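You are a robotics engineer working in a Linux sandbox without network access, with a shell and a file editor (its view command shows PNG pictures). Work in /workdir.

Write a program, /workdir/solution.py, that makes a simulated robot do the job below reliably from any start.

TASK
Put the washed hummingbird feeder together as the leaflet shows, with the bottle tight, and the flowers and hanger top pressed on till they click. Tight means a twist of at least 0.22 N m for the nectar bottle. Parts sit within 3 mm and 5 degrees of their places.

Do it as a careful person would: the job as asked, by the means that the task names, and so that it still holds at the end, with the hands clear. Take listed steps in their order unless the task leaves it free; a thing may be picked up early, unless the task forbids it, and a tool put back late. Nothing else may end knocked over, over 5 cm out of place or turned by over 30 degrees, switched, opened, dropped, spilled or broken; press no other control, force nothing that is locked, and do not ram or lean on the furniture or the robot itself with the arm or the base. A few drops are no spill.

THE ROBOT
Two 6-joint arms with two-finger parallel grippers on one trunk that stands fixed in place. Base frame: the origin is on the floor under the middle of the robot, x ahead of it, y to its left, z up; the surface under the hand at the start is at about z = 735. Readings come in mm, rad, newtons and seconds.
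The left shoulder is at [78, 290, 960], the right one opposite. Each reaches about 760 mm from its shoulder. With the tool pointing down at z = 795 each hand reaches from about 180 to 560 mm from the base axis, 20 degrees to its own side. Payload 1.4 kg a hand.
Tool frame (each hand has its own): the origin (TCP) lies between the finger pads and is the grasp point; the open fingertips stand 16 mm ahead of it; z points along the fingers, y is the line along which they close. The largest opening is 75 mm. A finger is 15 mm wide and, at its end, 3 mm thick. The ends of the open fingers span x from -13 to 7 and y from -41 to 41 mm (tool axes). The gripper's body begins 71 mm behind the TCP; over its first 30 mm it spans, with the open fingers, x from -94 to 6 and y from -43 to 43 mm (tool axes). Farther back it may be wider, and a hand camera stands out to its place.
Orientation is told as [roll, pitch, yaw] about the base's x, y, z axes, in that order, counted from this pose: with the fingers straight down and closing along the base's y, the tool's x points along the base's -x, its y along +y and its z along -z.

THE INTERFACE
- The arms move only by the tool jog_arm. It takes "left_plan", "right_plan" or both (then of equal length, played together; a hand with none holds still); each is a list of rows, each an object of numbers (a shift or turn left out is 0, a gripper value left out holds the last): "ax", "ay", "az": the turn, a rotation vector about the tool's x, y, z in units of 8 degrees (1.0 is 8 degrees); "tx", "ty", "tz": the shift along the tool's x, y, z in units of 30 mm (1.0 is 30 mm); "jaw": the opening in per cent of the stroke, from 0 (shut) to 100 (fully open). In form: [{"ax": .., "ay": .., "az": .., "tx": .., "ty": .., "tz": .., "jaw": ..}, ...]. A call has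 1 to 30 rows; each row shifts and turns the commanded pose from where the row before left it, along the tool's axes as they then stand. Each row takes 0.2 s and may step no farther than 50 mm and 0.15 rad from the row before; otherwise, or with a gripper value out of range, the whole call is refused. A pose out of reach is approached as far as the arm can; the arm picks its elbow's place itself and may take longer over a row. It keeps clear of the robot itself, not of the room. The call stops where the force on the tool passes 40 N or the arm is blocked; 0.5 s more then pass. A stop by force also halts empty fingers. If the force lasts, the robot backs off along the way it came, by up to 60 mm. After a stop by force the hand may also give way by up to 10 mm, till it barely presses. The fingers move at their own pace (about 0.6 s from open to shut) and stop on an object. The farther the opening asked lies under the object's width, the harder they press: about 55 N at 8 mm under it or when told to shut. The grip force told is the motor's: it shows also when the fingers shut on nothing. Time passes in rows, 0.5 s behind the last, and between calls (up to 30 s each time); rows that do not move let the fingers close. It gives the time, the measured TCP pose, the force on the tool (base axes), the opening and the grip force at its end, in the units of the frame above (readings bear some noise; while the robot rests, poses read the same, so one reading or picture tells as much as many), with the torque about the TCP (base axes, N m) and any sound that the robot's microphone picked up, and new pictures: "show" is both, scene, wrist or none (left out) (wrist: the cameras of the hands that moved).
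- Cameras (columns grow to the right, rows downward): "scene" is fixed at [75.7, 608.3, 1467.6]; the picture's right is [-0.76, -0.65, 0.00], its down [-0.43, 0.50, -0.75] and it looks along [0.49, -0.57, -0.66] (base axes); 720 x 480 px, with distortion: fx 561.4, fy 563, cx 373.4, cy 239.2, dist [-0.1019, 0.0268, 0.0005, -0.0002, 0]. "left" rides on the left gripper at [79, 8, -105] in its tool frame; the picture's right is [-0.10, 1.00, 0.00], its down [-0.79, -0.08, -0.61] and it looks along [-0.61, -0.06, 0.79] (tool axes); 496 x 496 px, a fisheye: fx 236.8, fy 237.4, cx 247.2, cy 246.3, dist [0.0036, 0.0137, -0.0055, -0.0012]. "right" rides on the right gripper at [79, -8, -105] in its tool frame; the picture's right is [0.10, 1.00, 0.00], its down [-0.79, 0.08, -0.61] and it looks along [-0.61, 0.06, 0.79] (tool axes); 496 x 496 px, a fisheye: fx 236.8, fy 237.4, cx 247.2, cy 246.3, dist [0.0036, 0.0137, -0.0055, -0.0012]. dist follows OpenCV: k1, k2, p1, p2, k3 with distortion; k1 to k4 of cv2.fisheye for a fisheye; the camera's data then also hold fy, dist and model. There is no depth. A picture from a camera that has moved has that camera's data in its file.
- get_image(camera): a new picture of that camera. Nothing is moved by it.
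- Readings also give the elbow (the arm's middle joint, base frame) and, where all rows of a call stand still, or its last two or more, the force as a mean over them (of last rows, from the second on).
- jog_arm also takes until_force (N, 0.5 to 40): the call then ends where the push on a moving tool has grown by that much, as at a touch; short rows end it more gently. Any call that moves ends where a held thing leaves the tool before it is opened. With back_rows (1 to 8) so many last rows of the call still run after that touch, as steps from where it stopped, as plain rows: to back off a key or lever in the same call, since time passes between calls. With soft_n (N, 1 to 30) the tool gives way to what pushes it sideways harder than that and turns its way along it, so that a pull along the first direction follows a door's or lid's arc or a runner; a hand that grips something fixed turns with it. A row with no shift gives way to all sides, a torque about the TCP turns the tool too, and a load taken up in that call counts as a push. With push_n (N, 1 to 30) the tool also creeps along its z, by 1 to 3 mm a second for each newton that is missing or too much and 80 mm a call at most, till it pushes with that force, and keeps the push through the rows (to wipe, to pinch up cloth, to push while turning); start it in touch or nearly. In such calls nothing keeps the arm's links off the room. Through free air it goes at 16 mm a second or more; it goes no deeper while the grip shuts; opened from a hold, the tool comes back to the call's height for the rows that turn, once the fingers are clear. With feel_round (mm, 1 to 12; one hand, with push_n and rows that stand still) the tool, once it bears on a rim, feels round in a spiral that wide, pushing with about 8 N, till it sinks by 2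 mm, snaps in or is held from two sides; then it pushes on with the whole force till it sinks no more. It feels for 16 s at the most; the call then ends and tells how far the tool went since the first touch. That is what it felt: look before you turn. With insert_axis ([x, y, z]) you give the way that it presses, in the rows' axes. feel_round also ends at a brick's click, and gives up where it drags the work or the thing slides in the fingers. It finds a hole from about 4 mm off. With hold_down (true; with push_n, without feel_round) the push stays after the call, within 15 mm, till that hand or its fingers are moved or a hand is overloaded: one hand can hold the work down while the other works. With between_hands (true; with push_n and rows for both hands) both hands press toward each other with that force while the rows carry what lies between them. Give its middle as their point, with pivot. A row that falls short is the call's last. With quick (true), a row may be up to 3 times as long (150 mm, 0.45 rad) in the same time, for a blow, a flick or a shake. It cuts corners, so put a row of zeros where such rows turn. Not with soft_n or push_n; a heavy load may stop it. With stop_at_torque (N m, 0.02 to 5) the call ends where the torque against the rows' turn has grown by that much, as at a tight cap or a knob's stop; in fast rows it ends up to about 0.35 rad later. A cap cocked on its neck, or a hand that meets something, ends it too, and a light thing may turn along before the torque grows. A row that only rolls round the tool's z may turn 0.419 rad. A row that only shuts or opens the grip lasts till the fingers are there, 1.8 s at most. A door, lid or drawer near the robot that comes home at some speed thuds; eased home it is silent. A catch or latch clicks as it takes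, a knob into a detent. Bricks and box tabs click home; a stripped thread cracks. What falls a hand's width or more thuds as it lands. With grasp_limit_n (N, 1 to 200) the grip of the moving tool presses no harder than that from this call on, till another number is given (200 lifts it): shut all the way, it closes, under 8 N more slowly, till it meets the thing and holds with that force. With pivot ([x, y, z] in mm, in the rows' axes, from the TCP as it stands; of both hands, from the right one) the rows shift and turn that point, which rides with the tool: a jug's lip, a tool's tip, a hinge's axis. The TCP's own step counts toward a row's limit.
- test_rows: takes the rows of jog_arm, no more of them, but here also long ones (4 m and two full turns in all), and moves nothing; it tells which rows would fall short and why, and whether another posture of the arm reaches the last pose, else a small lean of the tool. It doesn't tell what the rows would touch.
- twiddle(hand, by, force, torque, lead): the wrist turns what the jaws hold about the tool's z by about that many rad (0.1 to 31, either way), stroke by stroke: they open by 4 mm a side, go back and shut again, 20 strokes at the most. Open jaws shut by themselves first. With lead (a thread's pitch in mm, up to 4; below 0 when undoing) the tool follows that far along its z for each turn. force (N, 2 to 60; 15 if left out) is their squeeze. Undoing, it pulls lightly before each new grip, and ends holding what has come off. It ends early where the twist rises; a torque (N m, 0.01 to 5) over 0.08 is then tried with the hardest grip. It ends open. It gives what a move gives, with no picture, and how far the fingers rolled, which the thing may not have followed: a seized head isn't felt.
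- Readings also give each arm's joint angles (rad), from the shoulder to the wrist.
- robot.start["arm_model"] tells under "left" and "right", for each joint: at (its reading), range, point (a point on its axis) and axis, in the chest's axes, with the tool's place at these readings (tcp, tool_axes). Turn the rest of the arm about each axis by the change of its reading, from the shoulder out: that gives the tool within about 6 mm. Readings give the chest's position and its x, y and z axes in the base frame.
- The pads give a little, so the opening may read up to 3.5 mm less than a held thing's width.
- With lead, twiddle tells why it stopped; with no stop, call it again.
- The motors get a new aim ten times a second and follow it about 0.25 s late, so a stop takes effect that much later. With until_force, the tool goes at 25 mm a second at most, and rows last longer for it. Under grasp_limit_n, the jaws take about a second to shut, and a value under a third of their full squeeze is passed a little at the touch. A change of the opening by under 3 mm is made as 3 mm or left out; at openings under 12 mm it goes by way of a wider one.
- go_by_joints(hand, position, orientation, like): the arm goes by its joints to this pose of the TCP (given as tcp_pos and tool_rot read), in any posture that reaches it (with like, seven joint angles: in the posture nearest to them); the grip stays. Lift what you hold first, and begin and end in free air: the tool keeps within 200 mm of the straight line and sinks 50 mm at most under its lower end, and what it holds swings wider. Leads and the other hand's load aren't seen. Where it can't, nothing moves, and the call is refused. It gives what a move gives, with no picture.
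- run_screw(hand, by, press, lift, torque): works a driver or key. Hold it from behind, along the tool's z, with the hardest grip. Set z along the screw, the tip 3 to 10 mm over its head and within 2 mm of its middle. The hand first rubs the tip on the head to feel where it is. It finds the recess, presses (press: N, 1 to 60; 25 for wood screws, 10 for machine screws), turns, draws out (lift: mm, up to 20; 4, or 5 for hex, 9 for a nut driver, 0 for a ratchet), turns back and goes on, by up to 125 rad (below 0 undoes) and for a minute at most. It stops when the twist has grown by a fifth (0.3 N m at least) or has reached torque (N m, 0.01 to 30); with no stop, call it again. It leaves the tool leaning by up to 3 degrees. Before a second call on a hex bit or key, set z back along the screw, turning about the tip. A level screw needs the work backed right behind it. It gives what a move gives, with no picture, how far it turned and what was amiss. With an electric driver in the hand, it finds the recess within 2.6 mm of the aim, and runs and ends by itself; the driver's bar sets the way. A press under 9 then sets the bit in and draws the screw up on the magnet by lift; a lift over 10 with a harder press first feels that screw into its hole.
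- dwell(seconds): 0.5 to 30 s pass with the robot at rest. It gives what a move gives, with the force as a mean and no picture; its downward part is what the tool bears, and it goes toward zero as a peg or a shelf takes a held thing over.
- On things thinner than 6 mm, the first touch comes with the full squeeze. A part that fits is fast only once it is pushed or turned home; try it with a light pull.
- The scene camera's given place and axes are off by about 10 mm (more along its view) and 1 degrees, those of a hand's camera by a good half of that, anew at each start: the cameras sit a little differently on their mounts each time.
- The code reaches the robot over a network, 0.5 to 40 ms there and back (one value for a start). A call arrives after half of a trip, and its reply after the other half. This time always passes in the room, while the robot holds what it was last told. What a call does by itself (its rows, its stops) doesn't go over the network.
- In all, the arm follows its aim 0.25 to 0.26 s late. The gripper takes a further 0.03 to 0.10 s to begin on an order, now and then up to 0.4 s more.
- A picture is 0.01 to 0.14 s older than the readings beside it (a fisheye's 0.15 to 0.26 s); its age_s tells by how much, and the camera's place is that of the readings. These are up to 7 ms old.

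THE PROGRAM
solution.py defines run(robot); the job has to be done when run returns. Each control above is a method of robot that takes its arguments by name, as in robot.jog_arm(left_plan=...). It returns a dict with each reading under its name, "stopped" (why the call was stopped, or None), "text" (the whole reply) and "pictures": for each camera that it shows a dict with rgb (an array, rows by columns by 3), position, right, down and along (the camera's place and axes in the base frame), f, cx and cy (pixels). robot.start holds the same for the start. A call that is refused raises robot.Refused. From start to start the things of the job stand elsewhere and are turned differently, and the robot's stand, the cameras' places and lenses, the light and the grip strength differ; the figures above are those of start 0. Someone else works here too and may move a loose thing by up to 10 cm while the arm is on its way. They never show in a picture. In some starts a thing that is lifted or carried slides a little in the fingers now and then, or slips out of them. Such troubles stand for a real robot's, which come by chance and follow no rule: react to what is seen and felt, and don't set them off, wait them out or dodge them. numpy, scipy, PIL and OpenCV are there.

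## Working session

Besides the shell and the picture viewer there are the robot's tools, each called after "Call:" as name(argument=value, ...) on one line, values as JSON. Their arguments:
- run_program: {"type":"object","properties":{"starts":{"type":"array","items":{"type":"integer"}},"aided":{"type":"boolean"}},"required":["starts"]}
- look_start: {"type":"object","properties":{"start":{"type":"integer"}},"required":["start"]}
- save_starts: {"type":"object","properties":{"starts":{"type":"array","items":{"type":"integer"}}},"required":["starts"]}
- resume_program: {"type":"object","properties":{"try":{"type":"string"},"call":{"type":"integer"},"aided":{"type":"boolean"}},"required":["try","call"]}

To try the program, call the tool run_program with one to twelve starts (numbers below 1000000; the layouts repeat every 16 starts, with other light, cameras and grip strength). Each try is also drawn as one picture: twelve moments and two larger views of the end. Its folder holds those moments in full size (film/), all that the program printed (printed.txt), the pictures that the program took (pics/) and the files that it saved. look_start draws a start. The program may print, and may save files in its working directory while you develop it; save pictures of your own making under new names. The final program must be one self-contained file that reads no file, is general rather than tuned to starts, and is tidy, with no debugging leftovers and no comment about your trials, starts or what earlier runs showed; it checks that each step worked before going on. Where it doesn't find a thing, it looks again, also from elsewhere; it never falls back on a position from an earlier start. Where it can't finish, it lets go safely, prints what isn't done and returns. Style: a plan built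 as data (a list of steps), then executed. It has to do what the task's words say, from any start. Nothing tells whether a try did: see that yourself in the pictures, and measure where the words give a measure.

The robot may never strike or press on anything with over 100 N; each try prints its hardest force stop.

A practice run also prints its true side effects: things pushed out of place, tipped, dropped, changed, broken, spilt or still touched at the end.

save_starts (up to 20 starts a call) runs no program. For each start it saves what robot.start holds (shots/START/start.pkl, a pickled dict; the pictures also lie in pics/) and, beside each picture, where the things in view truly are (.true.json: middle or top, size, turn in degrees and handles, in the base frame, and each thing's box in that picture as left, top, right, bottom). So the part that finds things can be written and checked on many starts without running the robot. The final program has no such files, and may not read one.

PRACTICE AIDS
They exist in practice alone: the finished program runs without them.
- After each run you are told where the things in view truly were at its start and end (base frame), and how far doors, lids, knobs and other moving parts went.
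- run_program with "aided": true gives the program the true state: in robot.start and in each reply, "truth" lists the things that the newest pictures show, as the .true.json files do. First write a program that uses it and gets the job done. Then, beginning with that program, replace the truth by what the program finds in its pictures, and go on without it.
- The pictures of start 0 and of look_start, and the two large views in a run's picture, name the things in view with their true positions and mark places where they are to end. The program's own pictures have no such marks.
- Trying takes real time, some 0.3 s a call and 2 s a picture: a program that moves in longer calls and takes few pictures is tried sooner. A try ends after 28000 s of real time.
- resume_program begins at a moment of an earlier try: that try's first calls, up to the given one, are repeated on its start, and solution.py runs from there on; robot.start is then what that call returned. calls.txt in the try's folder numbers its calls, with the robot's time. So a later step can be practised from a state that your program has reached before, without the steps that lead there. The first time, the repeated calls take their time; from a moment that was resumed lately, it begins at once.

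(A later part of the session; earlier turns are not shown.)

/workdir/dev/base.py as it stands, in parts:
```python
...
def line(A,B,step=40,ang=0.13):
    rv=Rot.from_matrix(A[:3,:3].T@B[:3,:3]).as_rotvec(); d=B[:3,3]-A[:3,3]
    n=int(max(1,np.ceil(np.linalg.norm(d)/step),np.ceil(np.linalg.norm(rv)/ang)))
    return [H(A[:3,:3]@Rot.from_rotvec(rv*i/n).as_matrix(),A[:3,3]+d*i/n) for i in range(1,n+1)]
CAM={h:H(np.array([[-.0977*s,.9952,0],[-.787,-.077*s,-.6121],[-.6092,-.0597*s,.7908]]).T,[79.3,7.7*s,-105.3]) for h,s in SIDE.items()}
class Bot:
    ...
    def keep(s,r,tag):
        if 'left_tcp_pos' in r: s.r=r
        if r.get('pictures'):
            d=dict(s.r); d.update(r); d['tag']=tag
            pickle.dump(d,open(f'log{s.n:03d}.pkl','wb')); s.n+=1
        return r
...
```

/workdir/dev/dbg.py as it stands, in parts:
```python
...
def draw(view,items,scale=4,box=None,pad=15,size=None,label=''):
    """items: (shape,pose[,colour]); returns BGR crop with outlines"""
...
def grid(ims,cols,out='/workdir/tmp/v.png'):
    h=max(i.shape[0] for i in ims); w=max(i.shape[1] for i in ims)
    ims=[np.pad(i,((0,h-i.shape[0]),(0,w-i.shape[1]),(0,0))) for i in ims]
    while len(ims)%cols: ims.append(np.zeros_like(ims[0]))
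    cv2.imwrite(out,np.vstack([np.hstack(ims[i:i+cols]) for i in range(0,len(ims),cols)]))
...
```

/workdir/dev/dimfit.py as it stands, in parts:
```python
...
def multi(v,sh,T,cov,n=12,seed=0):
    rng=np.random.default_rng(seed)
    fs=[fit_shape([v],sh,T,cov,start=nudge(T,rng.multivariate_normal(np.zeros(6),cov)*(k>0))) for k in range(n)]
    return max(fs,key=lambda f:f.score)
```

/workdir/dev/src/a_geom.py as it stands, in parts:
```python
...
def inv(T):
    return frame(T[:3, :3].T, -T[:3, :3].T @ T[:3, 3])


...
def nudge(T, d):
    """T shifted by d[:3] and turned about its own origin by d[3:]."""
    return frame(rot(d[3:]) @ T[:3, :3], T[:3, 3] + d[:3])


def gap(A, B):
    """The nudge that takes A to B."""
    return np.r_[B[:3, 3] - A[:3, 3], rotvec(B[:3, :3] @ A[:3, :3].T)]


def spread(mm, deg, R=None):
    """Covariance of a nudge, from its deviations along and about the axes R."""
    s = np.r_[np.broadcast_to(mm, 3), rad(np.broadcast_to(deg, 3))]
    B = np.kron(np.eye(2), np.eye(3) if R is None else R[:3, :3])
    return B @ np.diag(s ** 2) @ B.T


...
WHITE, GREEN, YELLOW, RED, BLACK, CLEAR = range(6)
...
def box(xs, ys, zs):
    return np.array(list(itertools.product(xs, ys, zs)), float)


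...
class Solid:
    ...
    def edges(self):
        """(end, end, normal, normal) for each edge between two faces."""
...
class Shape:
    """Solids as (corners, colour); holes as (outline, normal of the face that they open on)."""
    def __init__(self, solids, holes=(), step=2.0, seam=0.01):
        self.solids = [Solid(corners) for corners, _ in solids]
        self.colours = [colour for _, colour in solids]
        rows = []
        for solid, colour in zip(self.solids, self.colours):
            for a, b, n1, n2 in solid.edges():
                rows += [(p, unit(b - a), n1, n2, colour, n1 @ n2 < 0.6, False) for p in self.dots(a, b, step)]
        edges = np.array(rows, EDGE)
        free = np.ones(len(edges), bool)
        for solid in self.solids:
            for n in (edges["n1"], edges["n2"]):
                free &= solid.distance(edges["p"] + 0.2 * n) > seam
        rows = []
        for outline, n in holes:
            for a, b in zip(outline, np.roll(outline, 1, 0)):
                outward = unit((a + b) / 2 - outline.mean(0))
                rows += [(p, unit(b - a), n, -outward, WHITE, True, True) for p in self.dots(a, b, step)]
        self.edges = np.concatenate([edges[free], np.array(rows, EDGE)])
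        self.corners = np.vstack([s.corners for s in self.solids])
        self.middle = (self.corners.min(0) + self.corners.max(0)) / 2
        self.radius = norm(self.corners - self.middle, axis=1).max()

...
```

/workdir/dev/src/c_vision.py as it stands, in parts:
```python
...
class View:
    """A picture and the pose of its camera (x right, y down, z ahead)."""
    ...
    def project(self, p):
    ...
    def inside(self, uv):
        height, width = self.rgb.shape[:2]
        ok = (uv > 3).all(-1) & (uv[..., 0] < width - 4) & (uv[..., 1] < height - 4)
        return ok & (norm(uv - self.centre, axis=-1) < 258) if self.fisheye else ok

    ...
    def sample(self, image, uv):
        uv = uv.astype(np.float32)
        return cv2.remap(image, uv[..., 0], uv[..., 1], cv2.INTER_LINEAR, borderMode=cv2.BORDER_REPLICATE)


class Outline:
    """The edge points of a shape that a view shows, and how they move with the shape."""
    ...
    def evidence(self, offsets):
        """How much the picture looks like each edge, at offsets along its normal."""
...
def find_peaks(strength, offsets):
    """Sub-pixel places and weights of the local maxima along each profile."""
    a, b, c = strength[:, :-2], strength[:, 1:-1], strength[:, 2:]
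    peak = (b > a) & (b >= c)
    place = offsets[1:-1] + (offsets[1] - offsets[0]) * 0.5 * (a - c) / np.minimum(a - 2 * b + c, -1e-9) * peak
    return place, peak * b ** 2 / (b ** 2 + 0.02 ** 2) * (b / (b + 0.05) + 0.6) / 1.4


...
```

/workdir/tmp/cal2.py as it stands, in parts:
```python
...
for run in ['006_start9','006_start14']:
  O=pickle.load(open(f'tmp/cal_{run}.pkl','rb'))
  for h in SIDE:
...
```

View /workdir/tmp/v.png

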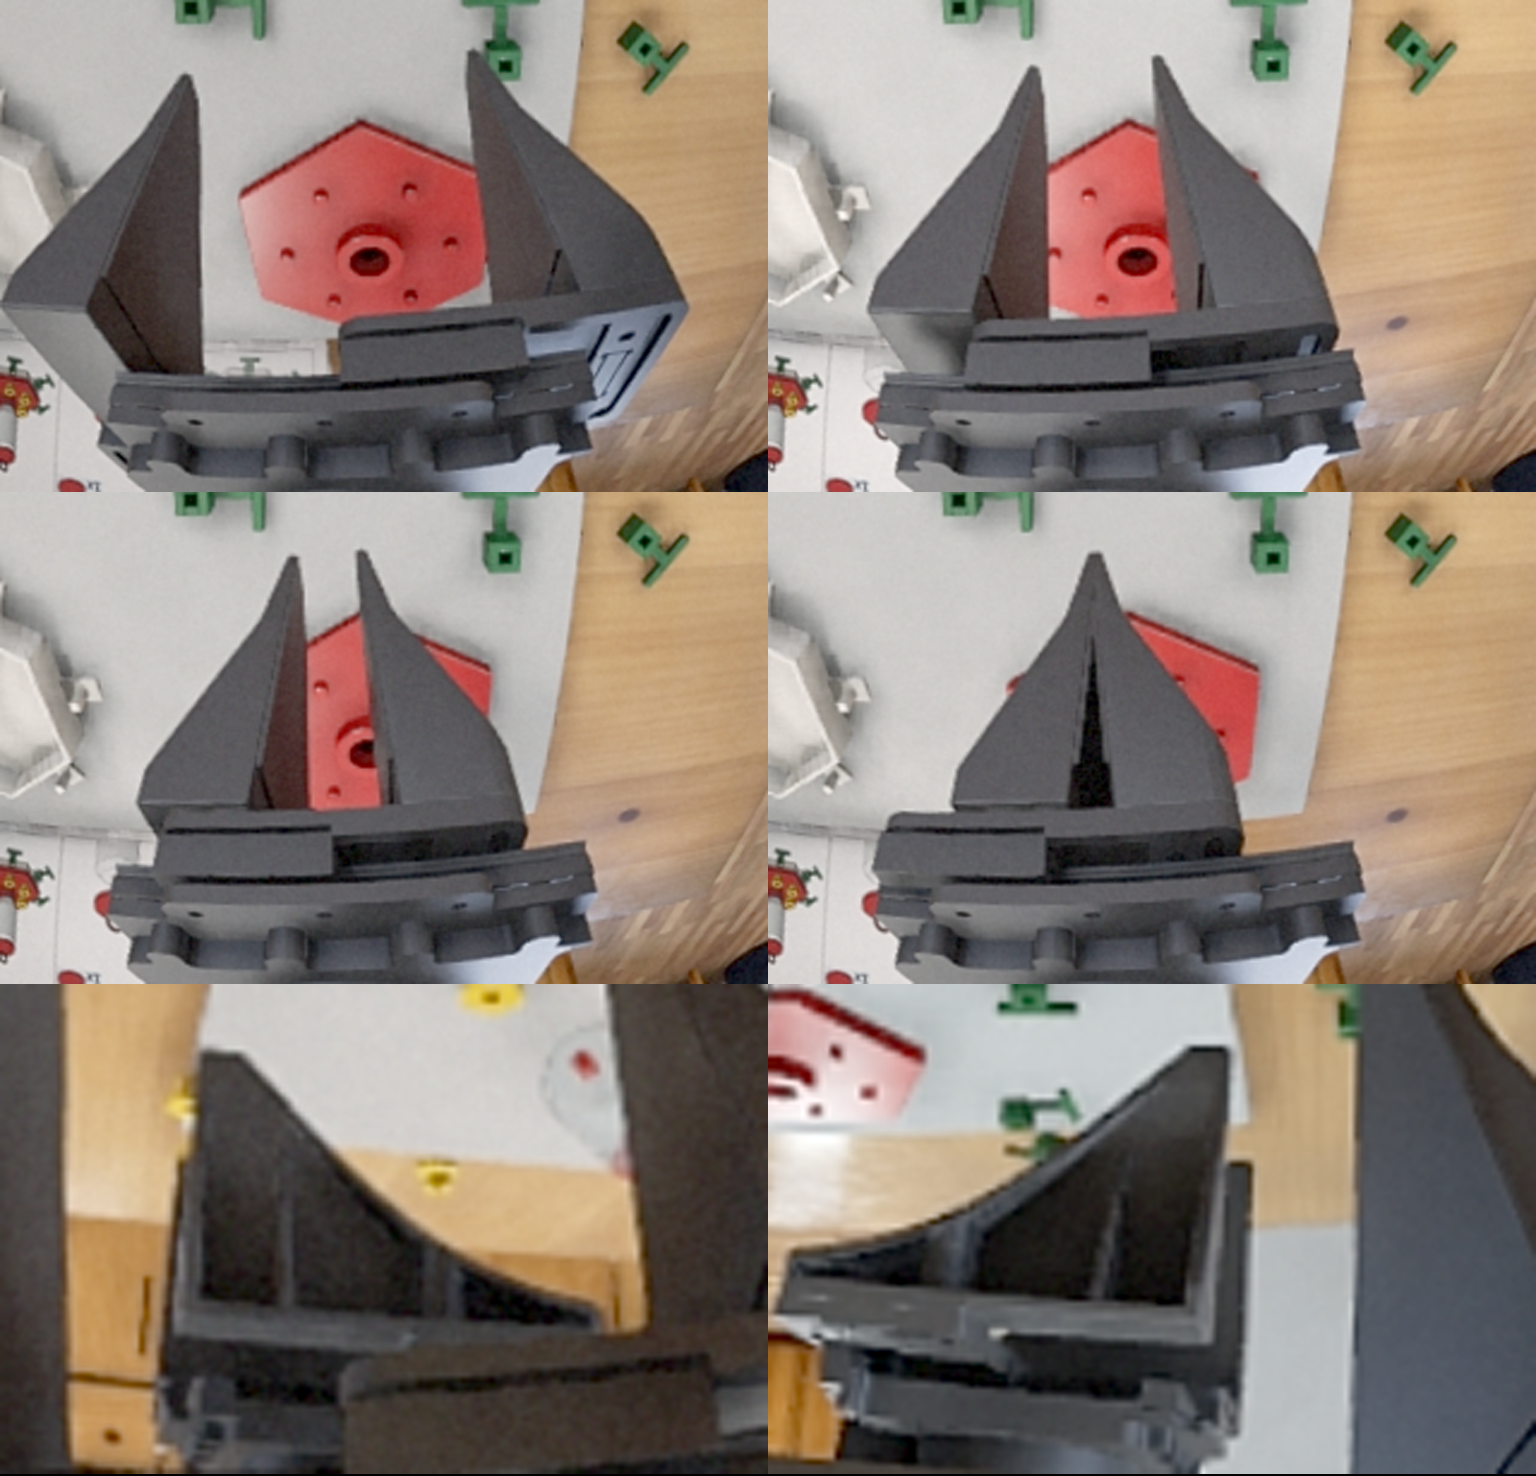

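```bash
cd /workdir; sed -i 's/colour, n1 @ n2 < 0.6, False)/colour, n1 @ n2 < 0.6 and colour != BLACK, False)/' dev/src/a_geom.py
cat > tmp/fing.py <<'E'
import sys; sys.path[:0]=['/workdir/dev']
from dimfit import *
import base
from base import CAM
np.set_printoptions(linewidth=200,suppress=True,precision=2)
ZS=[16,6,-5,-20,-36,-52]
def fingers(D,w):
    secs=[box((D[f'xb{i}'],6+D['xs']*(16-z)),(w/2+D['y0']+D['toe']*(16-z),w/2+D[f'yo{i}']),(z,)) for i,z in enumerate(ZS)]
    sol=[np.vstack(p) for p in zip(secs,secs[1:])]
    sh=Shape([(s*[1,k,1],BLACK) for s in sol for k in(1,-1)],step=1.0,seam=.15)
    sh.edges=sh.edges[sh.edges['p'][:,2]>-45]
    return sh
D=dict(xs=0,y0=0,toe=.03,xb0=-3,xb1=-10,xb2=-17,xb3=-30,xb4=-48,xb5=-80,yo0=2,yo1=4,yo2=7,yo3=14,yo4=21,yo5=26)
groups={}
for run in ['006_start9','006_start14']:
    for f in sorted(glob.glob(f'runs/{run}/log*.pkl')):
        d=pickle.load(open(f,'rb'))
        if d['tag']=='jaw':
            h,p=list(d['pictures'].items())[0]; groups.setdefault((run,h),[]).append((View(p,CAM[h]),round(d[h+'_width']/15)*15))
for i in range(16):
    s=pickle.load(open(f'shots/{i}/start.pkl','rb'))
    for h in CAM: groups[(i,h)]=[(View(s['pictures'][h],CAM[h]),75)]
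# prior on the finger pose in the tool frame: mount error, turning about the camera
def prior(h):
    c=CAM[h][:3,3]; B=np.eye(6); B[:3,3:]=np.array([[0,-c[2],c[1]],[c[2],0,-c[0]],[-c[1],c[0],0]])
    return B@spread(4,.5)@B.T
poses={}
sh=fingers(D,75)
for k,g in groups.items(): poses[k]=multi(g[0][0],sh,np.eye(4),prior(k[1]),6).pose
rng=np.random.default_rng(0); D={k:v+rng.normal()*1e-3 for k,v in D.items()}; keys=list(D); D0=dict(D); sig=np.array([.1,1,.1]+[6]*12)
for it in range(10):
    blur=max(.6,3*.7**it); S={}
    for w in range(0,76,15):
        sh=fingers(D,w); key=lambda s:np.c_[s.edges['p'],(s.edges['n1']+s.edges['n2'])]; dP=[]
        for k in keys:
            s2=fingers({**D,k:D[k]+1e-5},w); d,j=cKDTree(key(s2)).query(key(sh)); dP.append(np.where((d<2e-3)[:,None],(s2.edges['p'][j]-sh.edges['p'])/1e-5,0))
        S[w]=sh,np.stack(dP,-1)
    A=np.diag(1/sig**2); b=-np.array([D[k]-D0[k] for k in keys])/sig**2; keep={}; sc=[]
    for k,g in groups.items():
        J=[];Jd=[];W=[];t=[]
        for v,w in g:
            sh,dP=S[w]; o=Outline(v,sh,poses[k],1500); off=np.arange(-8,8.1,.5); place,mass=find_peaks(o.evidence(off),off)
            like=mass*np.exp(-.5*(place/blur/1.5)**2); best=like.argmax(1); r=np.arange(len(best)); W.append(like[r,best]); t.append(place[r,best]); J.append(o.J)
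            Jd.append(np.einsum('ni,ij,njk->nk',o.J[:,:3],poses[k][:3,:3],dP[o.index]))
        J,Jd,w,t=map(np.concatenate,(J,Jd,W,t)); sc.append(w.mean()); w=w/1.0; P=np.linalg.inv(prior(k[1]))
        App=(J.T*w)@J+P; Apd=(J.T*w)@Jd; bp=(J.T*w)@t-P@gap(np.eye(4),poses[k])
        A+=(Jd.T*w)@Jd-Apd.T@np.linalg.solve(App,Apd); b+=(Jd.T*w)@t-Apd.T@np.linalg.solve(App,bp); keep[k]=App,Apd,bp
    s=np.linalg.solve(A,b)
    for k,x in zip(keys,s): D[k]+=x
    for k,(App,Apd,bp) in keep.items(): poses[k]=nudge(poses[k],np.linalg.solve(App,bp-Apd@s))
print(np.round(sc,2)); print({k:f'{D[k]:.2f}~{x:.2f}' for k,x in zip(keys,np.sqrt(np.diag(np.linalg.inv(A))))})
G=np.array([gap(CAM[k[1]],inv(T)@CAM[k[1]]) for k,T in poses.items()]); G[:,3:]=np.degrees(G[:,3:]); print(G[:4]); print(G.mean(0),G.std(0),abs(G).max(0))
g=groups[('006_start9','left')]; g2=groups[('006_start14','right')]
grid([draw(v,[(S[w][0],poses[k])],size=(750,330),pad=6) for k,gg in ((('006_start9','left'),g),(('006_start14','right'),g2)) for v,w in (gg[0],gg[4])],2)
E
python3 tmp/fing.py
```

```text
[0.74 0.83 0.76 0.78 0.86 0.89 0.93 0.88 0.92 0.9  0.93 0.95 0.93 0.88 0.92 0.9  0.87 0.93 0.94 0.93 0.93 0.92 0.89 0.96 0.94 0.86 0.87 0.9  0.94 0.87 0.92 0.96 0.89 0.92 0.89 0.93]
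{'xs': '0.02~0.00', 'y0': '-0.01~0.03', 'toe': '0.04~0.00', 'xb0': '-4.27~0.22', 'xb1': '-16.11~0.17', 'xb2': '-25.48~0.18', 'xb3': '-37.57~0.25', 'xb4': '-50.47~0.36', 'xb5': '-67.32~0.75', 'yo0': '2.47~0.06', 'yo1': '4.27~0.04', 'yo2': '5.66~0.04', 'yo3': '10.27~0.08', 'yo4': '16.96~0.12', 'yo5': '23.16~0.16'}
[[ 3.49  0.31 -7.93 -0.13  0.47 -0.22]
 [-0.61  1.11  5.45 -0.43  0.19 -0.07]
 [-6.43 -5.85  2.5  -0.25  0.35 -0.19]
 [-2.56  6.65 -1.04  0.18  0.04  0.26]]
[ 0.57  0.1   0.3  -0.17  0.04 -0.02] [4.45 4.13 5.56 0.35 0.32 0.32] [ 9.84  8.85 13.79  0.76  0.72  0.65]
```

View /workdir/tmp/v.png

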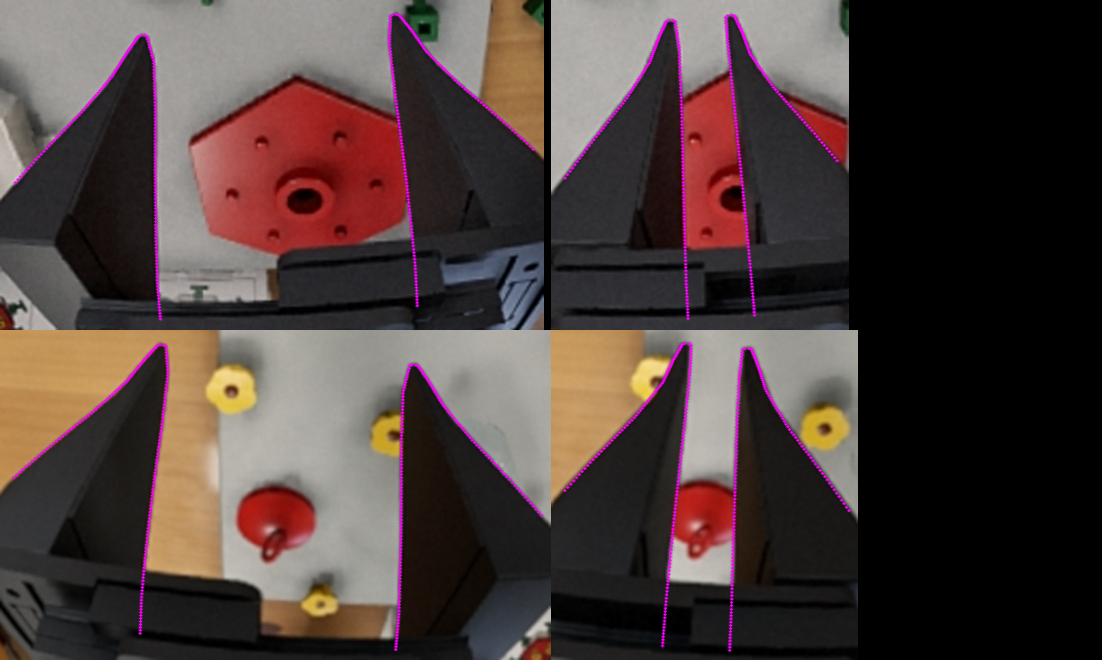

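```bash
cd /workdir
cat > tmp/mat.py <<'E'
import sys; sys.path[:0]=['/workdir/dev']
from dimfit import *
ims=[]
for run,ids in (('006_start9',None),('006_start14',None)):
    O=[o for o in pickle.load(open(f'tmp/cal_{run}.pkl','rb')) if o['score']>.45]
    xs=np.arange(150,950,1.5); ys=np.arange(650,-650,-1.5); P=np.stack(np.meshgrid(xs,ys,indexing='ij'),-1)[::-1]; P=np.concatenate([P,np.full(P.shape[:2]+(1,),747.)],-1)
    st=[]
    for o in O[::2]:
        d=pickle.load(open(o['f'],'rb')); v=View(d['pictures'][o['h']],o['true2']); uv=v.project(P)
        im=v.sample(v.rgb,uv).astype(np.float32); im[~(v.inside(uv)&((uv[...,1]<235)|(abs(uv[...,0]-248)>170)))]=np.nan; st.append(im)
    m=np.nan_to_num(np.nanmedian(st,0)).astype(np.uint8)[...,::-1].copy()
    for x in range(200,950,100): cv2.putText(m,str(x),(0,int((948.5-x)/1.5)),0,.4,(0,0,255)); cv2.line(m,(0,int((948.5-x)/1.5)),(30,int((948.5-x)/1.5)),(0,0,255))
    for y in range(-600,650,100): cv2.putText(m,str(y),(int((650-y)/1.5),520),0,.4,(0,0,255)); cv2.line(m,(int((650-y)/1.5),520),(int((650-y)/1.5),533),(0,0,255))
    hsv=cv2.cvtColor(m,cv2.COLOR_BGR2HSV); g=(hsv[...,1]<40)&(hsv[...,2]>100)
    rows=np.flatnonzero(g[:,200:650].mean(1)>.5); cols=np.flatnonzero(g[200:350].mean(0)>.5); print(948.5-rows.max()*1.5,650-cols.min()*1.5,650-cols.max()*1.5)
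    ims.append(m)
grid(ims,1)
E
python3 tmp/mat.py 2>/dev/null
```

```text
404.0 650.0 -359.5
405.5 434.0 -263.5
```

View /workdir/tmp/v.png

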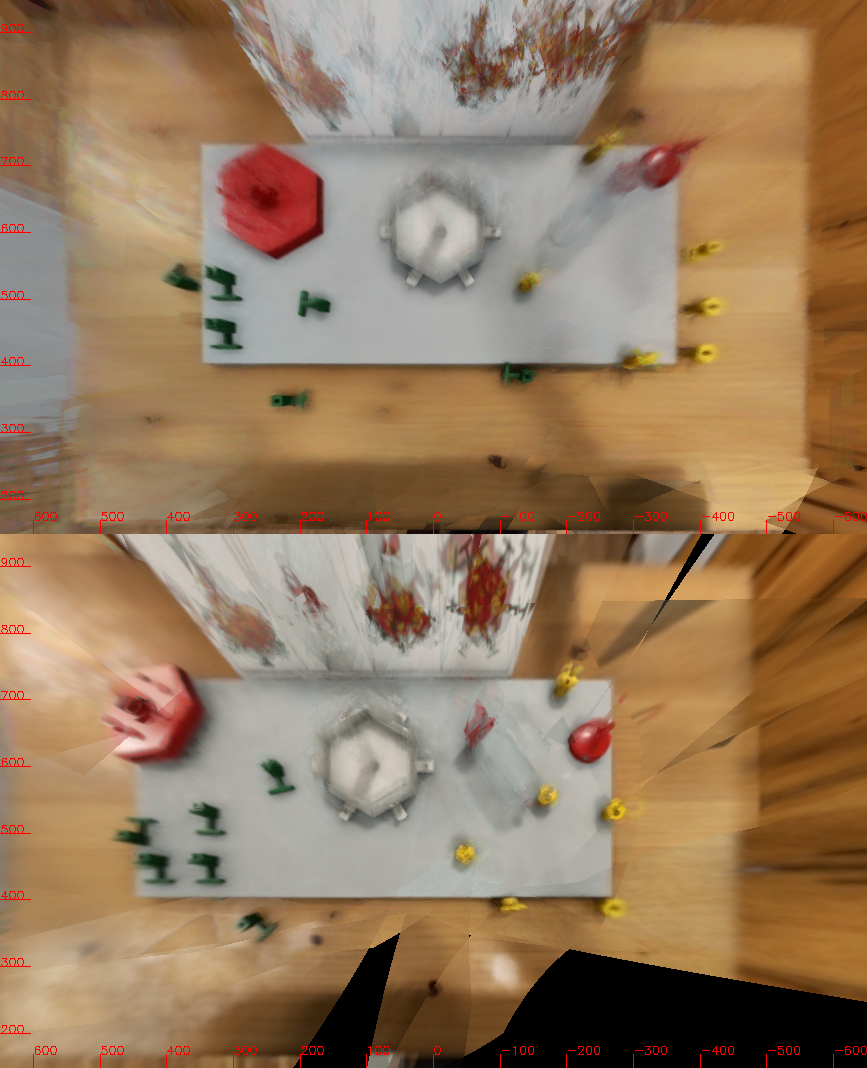

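```bash
cd /workdir && ls -la . dev dev/src tmp runs && cat dev/src/a_geom.py
```

```text
.:
total 40
drwxr-xr-x  8 agent agent 4096 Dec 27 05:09 .
drwxr-xr-x 22 root  root  4096 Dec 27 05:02 ..
drwxr-xr-x  4 agent agent 4096 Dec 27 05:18 dev
drwxr-xr-x  2 agent agent 4096 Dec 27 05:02 pics
drwxr-xr-x  8 agent agent 4096 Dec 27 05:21 runs
drwxr-xr-x 18 agent agent 4096 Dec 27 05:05 shots
-rw-r--r--  1 agent agent 2017 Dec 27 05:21 solution.py
drwxr-xr-x  3 agent agent 4096 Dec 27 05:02 start0
drwxr-xr-x  2 agent agent 4096 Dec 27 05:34 tmp

dev:
total 36
drwxr-xr-x 4 agent agent 4096 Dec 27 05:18 .
drwxr-xr-x 8 agent agent 4096 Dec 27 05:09 ..
drwxr-xr-x 2 agent agent 4096 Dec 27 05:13 __pycache__
-rw-r--r-- 1 agent agent 4429 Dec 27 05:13 base.py
-rw-r--r-- 1 agent agent 2367 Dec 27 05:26 dbg.py
-rw-r--r-- 1 agent agent 1989 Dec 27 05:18 dimfit.py
-rw-r--r-- 1 agent agent 1003 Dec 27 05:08 mont.py
drwxr-xr-x 2 agent agent 4096 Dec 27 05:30 src

dev/src:
total 32
drwxr-xr-x 2 agent agent 4096 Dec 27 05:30 .
drwxr-xr-x 4 agent agent 4096 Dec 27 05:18 ..
-rw-r--r-- 1 agent agent 6403 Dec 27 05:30 a_geom.py
-rw-r--r-- 1 agent agent 2730 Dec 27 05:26 b_parts.py
-rw-r--r-- 1 agent agent 9650 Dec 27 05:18 c_vision.py

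runs:
total 32
drwxr-xr-x 8 agent agent 4096 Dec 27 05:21 .
drwxr-xr-x 8 agent agent 4096 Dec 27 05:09 ..
drwxr-xr-x 3 agent agent 4096 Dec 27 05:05 002_start1
drwxr-xr-x 4 agent agent 4096 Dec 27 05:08 003_start0
drwxr-xr-x 4 agent agent 4096 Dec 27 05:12 004_start3
drwxr-xr-x 4 agent agent 4096 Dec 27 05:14 005_start7
drwxr-xr-x 4 agent agent 4096 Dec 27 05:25 006_start14
drwxr-xr-x 4 agent agent 4096 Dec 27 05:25 006_start9

tmp:
total 18908
drwxr-xr-x 2 agent agent    4096 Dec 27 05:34 .
drwxr-xr-x 8 agent agent    4096 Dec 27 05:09 ..
-rw-r--r-- 1 agent agent    1194 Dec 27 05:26 cal1.py
-rw-r--r-- 1 agent agent    2137 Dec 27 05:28 cal2.py
-rw-r--r-- 1 agent agent  115581 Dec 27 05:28 cal_006_start14.pkl
-rw-r--r-- 1 agent agent  115491 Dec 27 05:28 cal_006_start9.pkl
-rw-r--r-- 1 agent agent     296 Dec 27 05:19 dims_feeder cover.pkl
-rw-r--r-- 1 agent agent     272 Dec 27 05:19 dims_feeding flower.pkl
-rw-r--r-- 1 agent agent     291 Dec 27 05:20 dims_hanger top.pkl
-rw-r--r-- 1 agent agent     320 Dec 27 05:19 dims_nectar bottle.pkl
-rw-r--r-- 1 agent agent     374 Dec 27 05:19 dims_nectar dish.pkl
-rw-r--r-- 1 agent agent     318 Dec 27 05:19 dims_perch.pkl
-rw-r--r-- 1 agent agent    3431 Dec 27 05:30 fing.py
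-rw-r--r-- 1 agent agent     871 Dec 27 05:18 fit1.py
-rw-r--r-- 1 agent agent    1243 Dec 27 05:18 fit2.py
-rw-r--r-- 1 agent agent  804493 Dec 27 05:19 fit_bottle.png
-rw-r--r-- 1 agent agent  967696 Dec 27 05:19 fit_cover.png
-rw-r--r-- 1 agent agent 1277052 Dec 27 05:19 fit_dish.png
-rw-r--r-- 1 agent agent  737699 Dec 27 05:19 fit_flower.png
-rw-r--r-- 1 agent agent  868167 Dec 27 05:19 fit_perch.png
-rw-r--r-- 1 agent agent  813025 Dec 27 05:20 fit_top.png
-rw-r--r-- 1 agent agent    1530 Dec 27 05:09 kin.py
-rw-r--r-- 1 agent agent 1388337 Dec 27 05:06 leaf.png
-rw-r--r-- 1 agent agent     362 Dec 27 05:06 leaf.py
-rw-r--r-- 1 agent agent 2255773 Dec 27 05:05 m0.png
-rw-r--r-- 1 agent agent 2329901 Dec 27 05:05 m1.png
-rw-r--r-- 1 agent agent 2284757 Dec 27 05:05 m2.png
-rw-r--r-- 1 agent agent 2371849 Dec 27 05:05 m3.png
-rw-r--r-- 1 agent agent    1316 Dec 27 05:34 mat.py
-rw-r--r-- 1 agent agent     760 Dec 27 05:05 mont.py
-rw-r--r-- 1 agent agent 1045952 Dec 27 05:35 v.png
-rw-r--r-- 1 agent agent 1884867 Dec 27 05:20 v2.png
import itertools
from collections import namedtuple

import cv2
import numpy as np
from scipy.spatial import ConvexHull
from scipy.spatial.transform import Rotation

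# ---------------------------------------------------------------------------
# Frames (4 x 4 matrices, millimetres)
# ---------------------------------------------------------------------------

rad = np.radians
norm = np.linalg.norm
X, Y, Z = np.eye(3)


def frame(R=None, p=(0, 0, 0)):
    T = np.eye(4)
    T[:3, 3] = p
    if R is not None:
        T[:3, :3] = R
    return T


def shift(*p):
    return frame(None, p[0] if len(p) == 1 else p)


def rot(v):
    return cv2.Rodrigues(np.asarray(v, float))[0]


def turn(v):
    return frame(rot(v))


def rotvec(R):
    return Rotation.from_matrix(R[:3, :3]).as_rotvec()


def inv(T):
    return frame(T[:3, :3].T, -T[:3, :3].T @ T[:3, 3])


def apply(T, p):
    return np.asarray(p, float) @ T[:3, :3].T + T[:3, 3]


def unit(v):
    return v / np.maximum(norm(v, axis=-1, keepdims=True), 1e-12)


def angle(a, b):
    return np.degrees(np.arccos(np.clip(unit(a) @ unit(b), -1, 1)))


def swing(a, b):
    """The shortest rotation that takes direction a to direction b."""
    axis = np.cross(a, b)
    if norm(axis) < 1e-9:
        axis = np.cross(a, [0.6, 0.48, 0.64])
    return rot(unit(axis) * rad(angle(a, b)))


def nudge(T, d):
    """T shifted by d[:3] and turned about its own origin by d[3:]."""
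    return frame(rot(d[3:]) @ T[:3, :3], T[:3, 3] + d[:3])


def gap(A, B):
    """The nudge that takes A to B."""
    return np.r_[B[:3, 3] - A[:3, 3], rotvec(B[:3, :3] @ A[:3, :3].T)]


def spread(mm, deg, R=None):
    """Covariance of a nudge, from its deviations along and about the axes R."""
    s = np.r_[np.broadcast_to(mm, 3), rad(np.broadcast_to(deg, 3))]
    B = np.kron(np.eye(2), np.eye(3) if R is None else R[:3, :3])
    return B @ np.diag(s ** 2) @ B.T


# ---------------------------------------------------------------------------
# Shapes: unions of convex solids, with the edges that show in a picture
# ---------------------------------------------------------------------------

WHITE, GREEN, YELLOW, RED, BLACK, CLEAR = range(6)


def ring(r, z, n=24, phase=0.0, at=(0, 0)):
    a = phase + np.arange(n) * 2 * np.pi / n
    return np.c_[at[0] + r * np.cos(a), at[1] + r * np.sin(a), np.full(n, z)]


def lathe(profile, n=24, phase=0.0, at=(0, 0)):
    return np.vstack([ring(r, z, n, phase, at) for r, z in profile])


def box(xs, ys, zs):
    return np.array(list(itertools.product(xs, ys, zs)), float)


def around(n, corners):
    return [apply(turn(Z * 2 * np.pi * k / n), corners) for k in range(n)]


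class Solid:
    """A convex body: the hull of its corners."""

    def __init__(self, corners):
        self.corners = corners
        self.hull = ConvexHull(corners)
        _, first = np.unique(self.hull.equations.round(4) + 0.0, axis=0, return_index=True)
        self.planes = self.hull.equations[first]
        self.middle = (corners.min(0) + corners.max(0)) / 2
        self.radius = norm(corners - self.middle, axis=1).max()

    def distance(self, p):
        """How far points lie outside (a lower bound); negative inside."""
        return (p @ self.planes[:, :3].T + self.planes[:, 3]).max(-1)

    def crossed(self, eye, p, grow):
        """Whether the sight lines from eye to the points pass through the body."""
        at_eye = self.planes[:, :3] @ eye + self.planes[:, 3] - grow
        rate = (p - eye) @ self.planes[:, :3].T
        t = -at_eye / np.where(abs(rate) < 1e-9, 1e-9, rate)
        entry = np.where(rate < 0, t, 0).max(1)
        return entry < np.minimum(np.where(rate >= 0, t, 1).min(1), 1)

    def edges(self):
        """(end, end, normal, normal) for each edge between two faces."""
        hull = self.hull
        for f, (corners, others) in enumerate(zip(hull.simplices, hull.neighbors)):
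            for k, g in enumerate(others):
                n1, n2 = hull.equations[f, :3], hull.equations[g, :3]
                if f < g and n1 @ n2 < 0.9998:
                    yield *self.corners[np.delete(corners, k)], n1, n2


EDGE = np.dtype([("p", float, 3), ("along", float, 3), ("n1", float, 3), ("n2", float, 3),
                 ("colour", int), ("sharp", bool), ("hole", bool)])


class Shape:
    """Solids as (corners, colour); holes as (outline, normal of the face that they open on)."""

    def __init__(self, solids, holes=(), step=2.0, seam=0.01):
        self.solids = [Solid(corners) for corners, _ in solids]
        self.colours = [colour for _, colour in solids]
        rows = []
        for solid, colour in zip(self.solids, self.colours):
            for a, b, n1, n2 in solid.edges():
                rows += [(p, unit(b - a), n1, n2, colour, n1 @ n2 < 0.6 and colour != BLACK, False) for p in self.dots(a, b, step)]
        edges = np.array(rows, EDGE)
        free = np.ones(len(edges), bool)
        for solid in self.solids:
            for n in (edges["n1"], edges["n2"]):
                free &= solid.distance(edges["p"] + 0.2 * n) > seam
        rows = []
        for outline, n in holes:
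            for a, b in zip(outline, np.roll(outline, 1, 0)):
                outward = unit((a + b) / 2 - outline.mean(0))
                rows += [(p, unit(b - a), n, -outward, WHITE, True, True) for p in self.dots(a, b, step)]
        self.edges = np.concatenate([edges[free], np.array(rows, EDGE)])
        self.corners = np.vstack([s.corners for s in self.solids])
        self.middle = (self.corners.min(0) + self.corners.max(0)) / 2
        self.radius = norm(self.corners - self.middle, axis=1).max()

    @staticmethod
    def dots(a, b, step):
        n = max(1, int(norm(b - a) / step))
        return [a + (b - a) * (k + 0.5) / n for k in range(n)]

    def hides(self, eye, p, grow=-0.15):
        """Which points the shape hides from the eye (all in the shape's frame)."""
        hidden = np.zeros(len(p), bool)
        rays = unit(p - eye)
        for solid, colour in zip(self.solids, self.colours):
            to = solid.middle - eye
            near = np.flatnonzero(~hidden & (to @ to - (rays @ to) ** 2 < (solid.radius + grow + 1) ** 2))
            if len(near) and colour != CLEAR:
                hidden[near] = solid.crossed(eye, p[near], grow)
        return hidden

    def distance(self, p):
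        return np.min([s.distance(p) for s in self.solids], axis=0)
```

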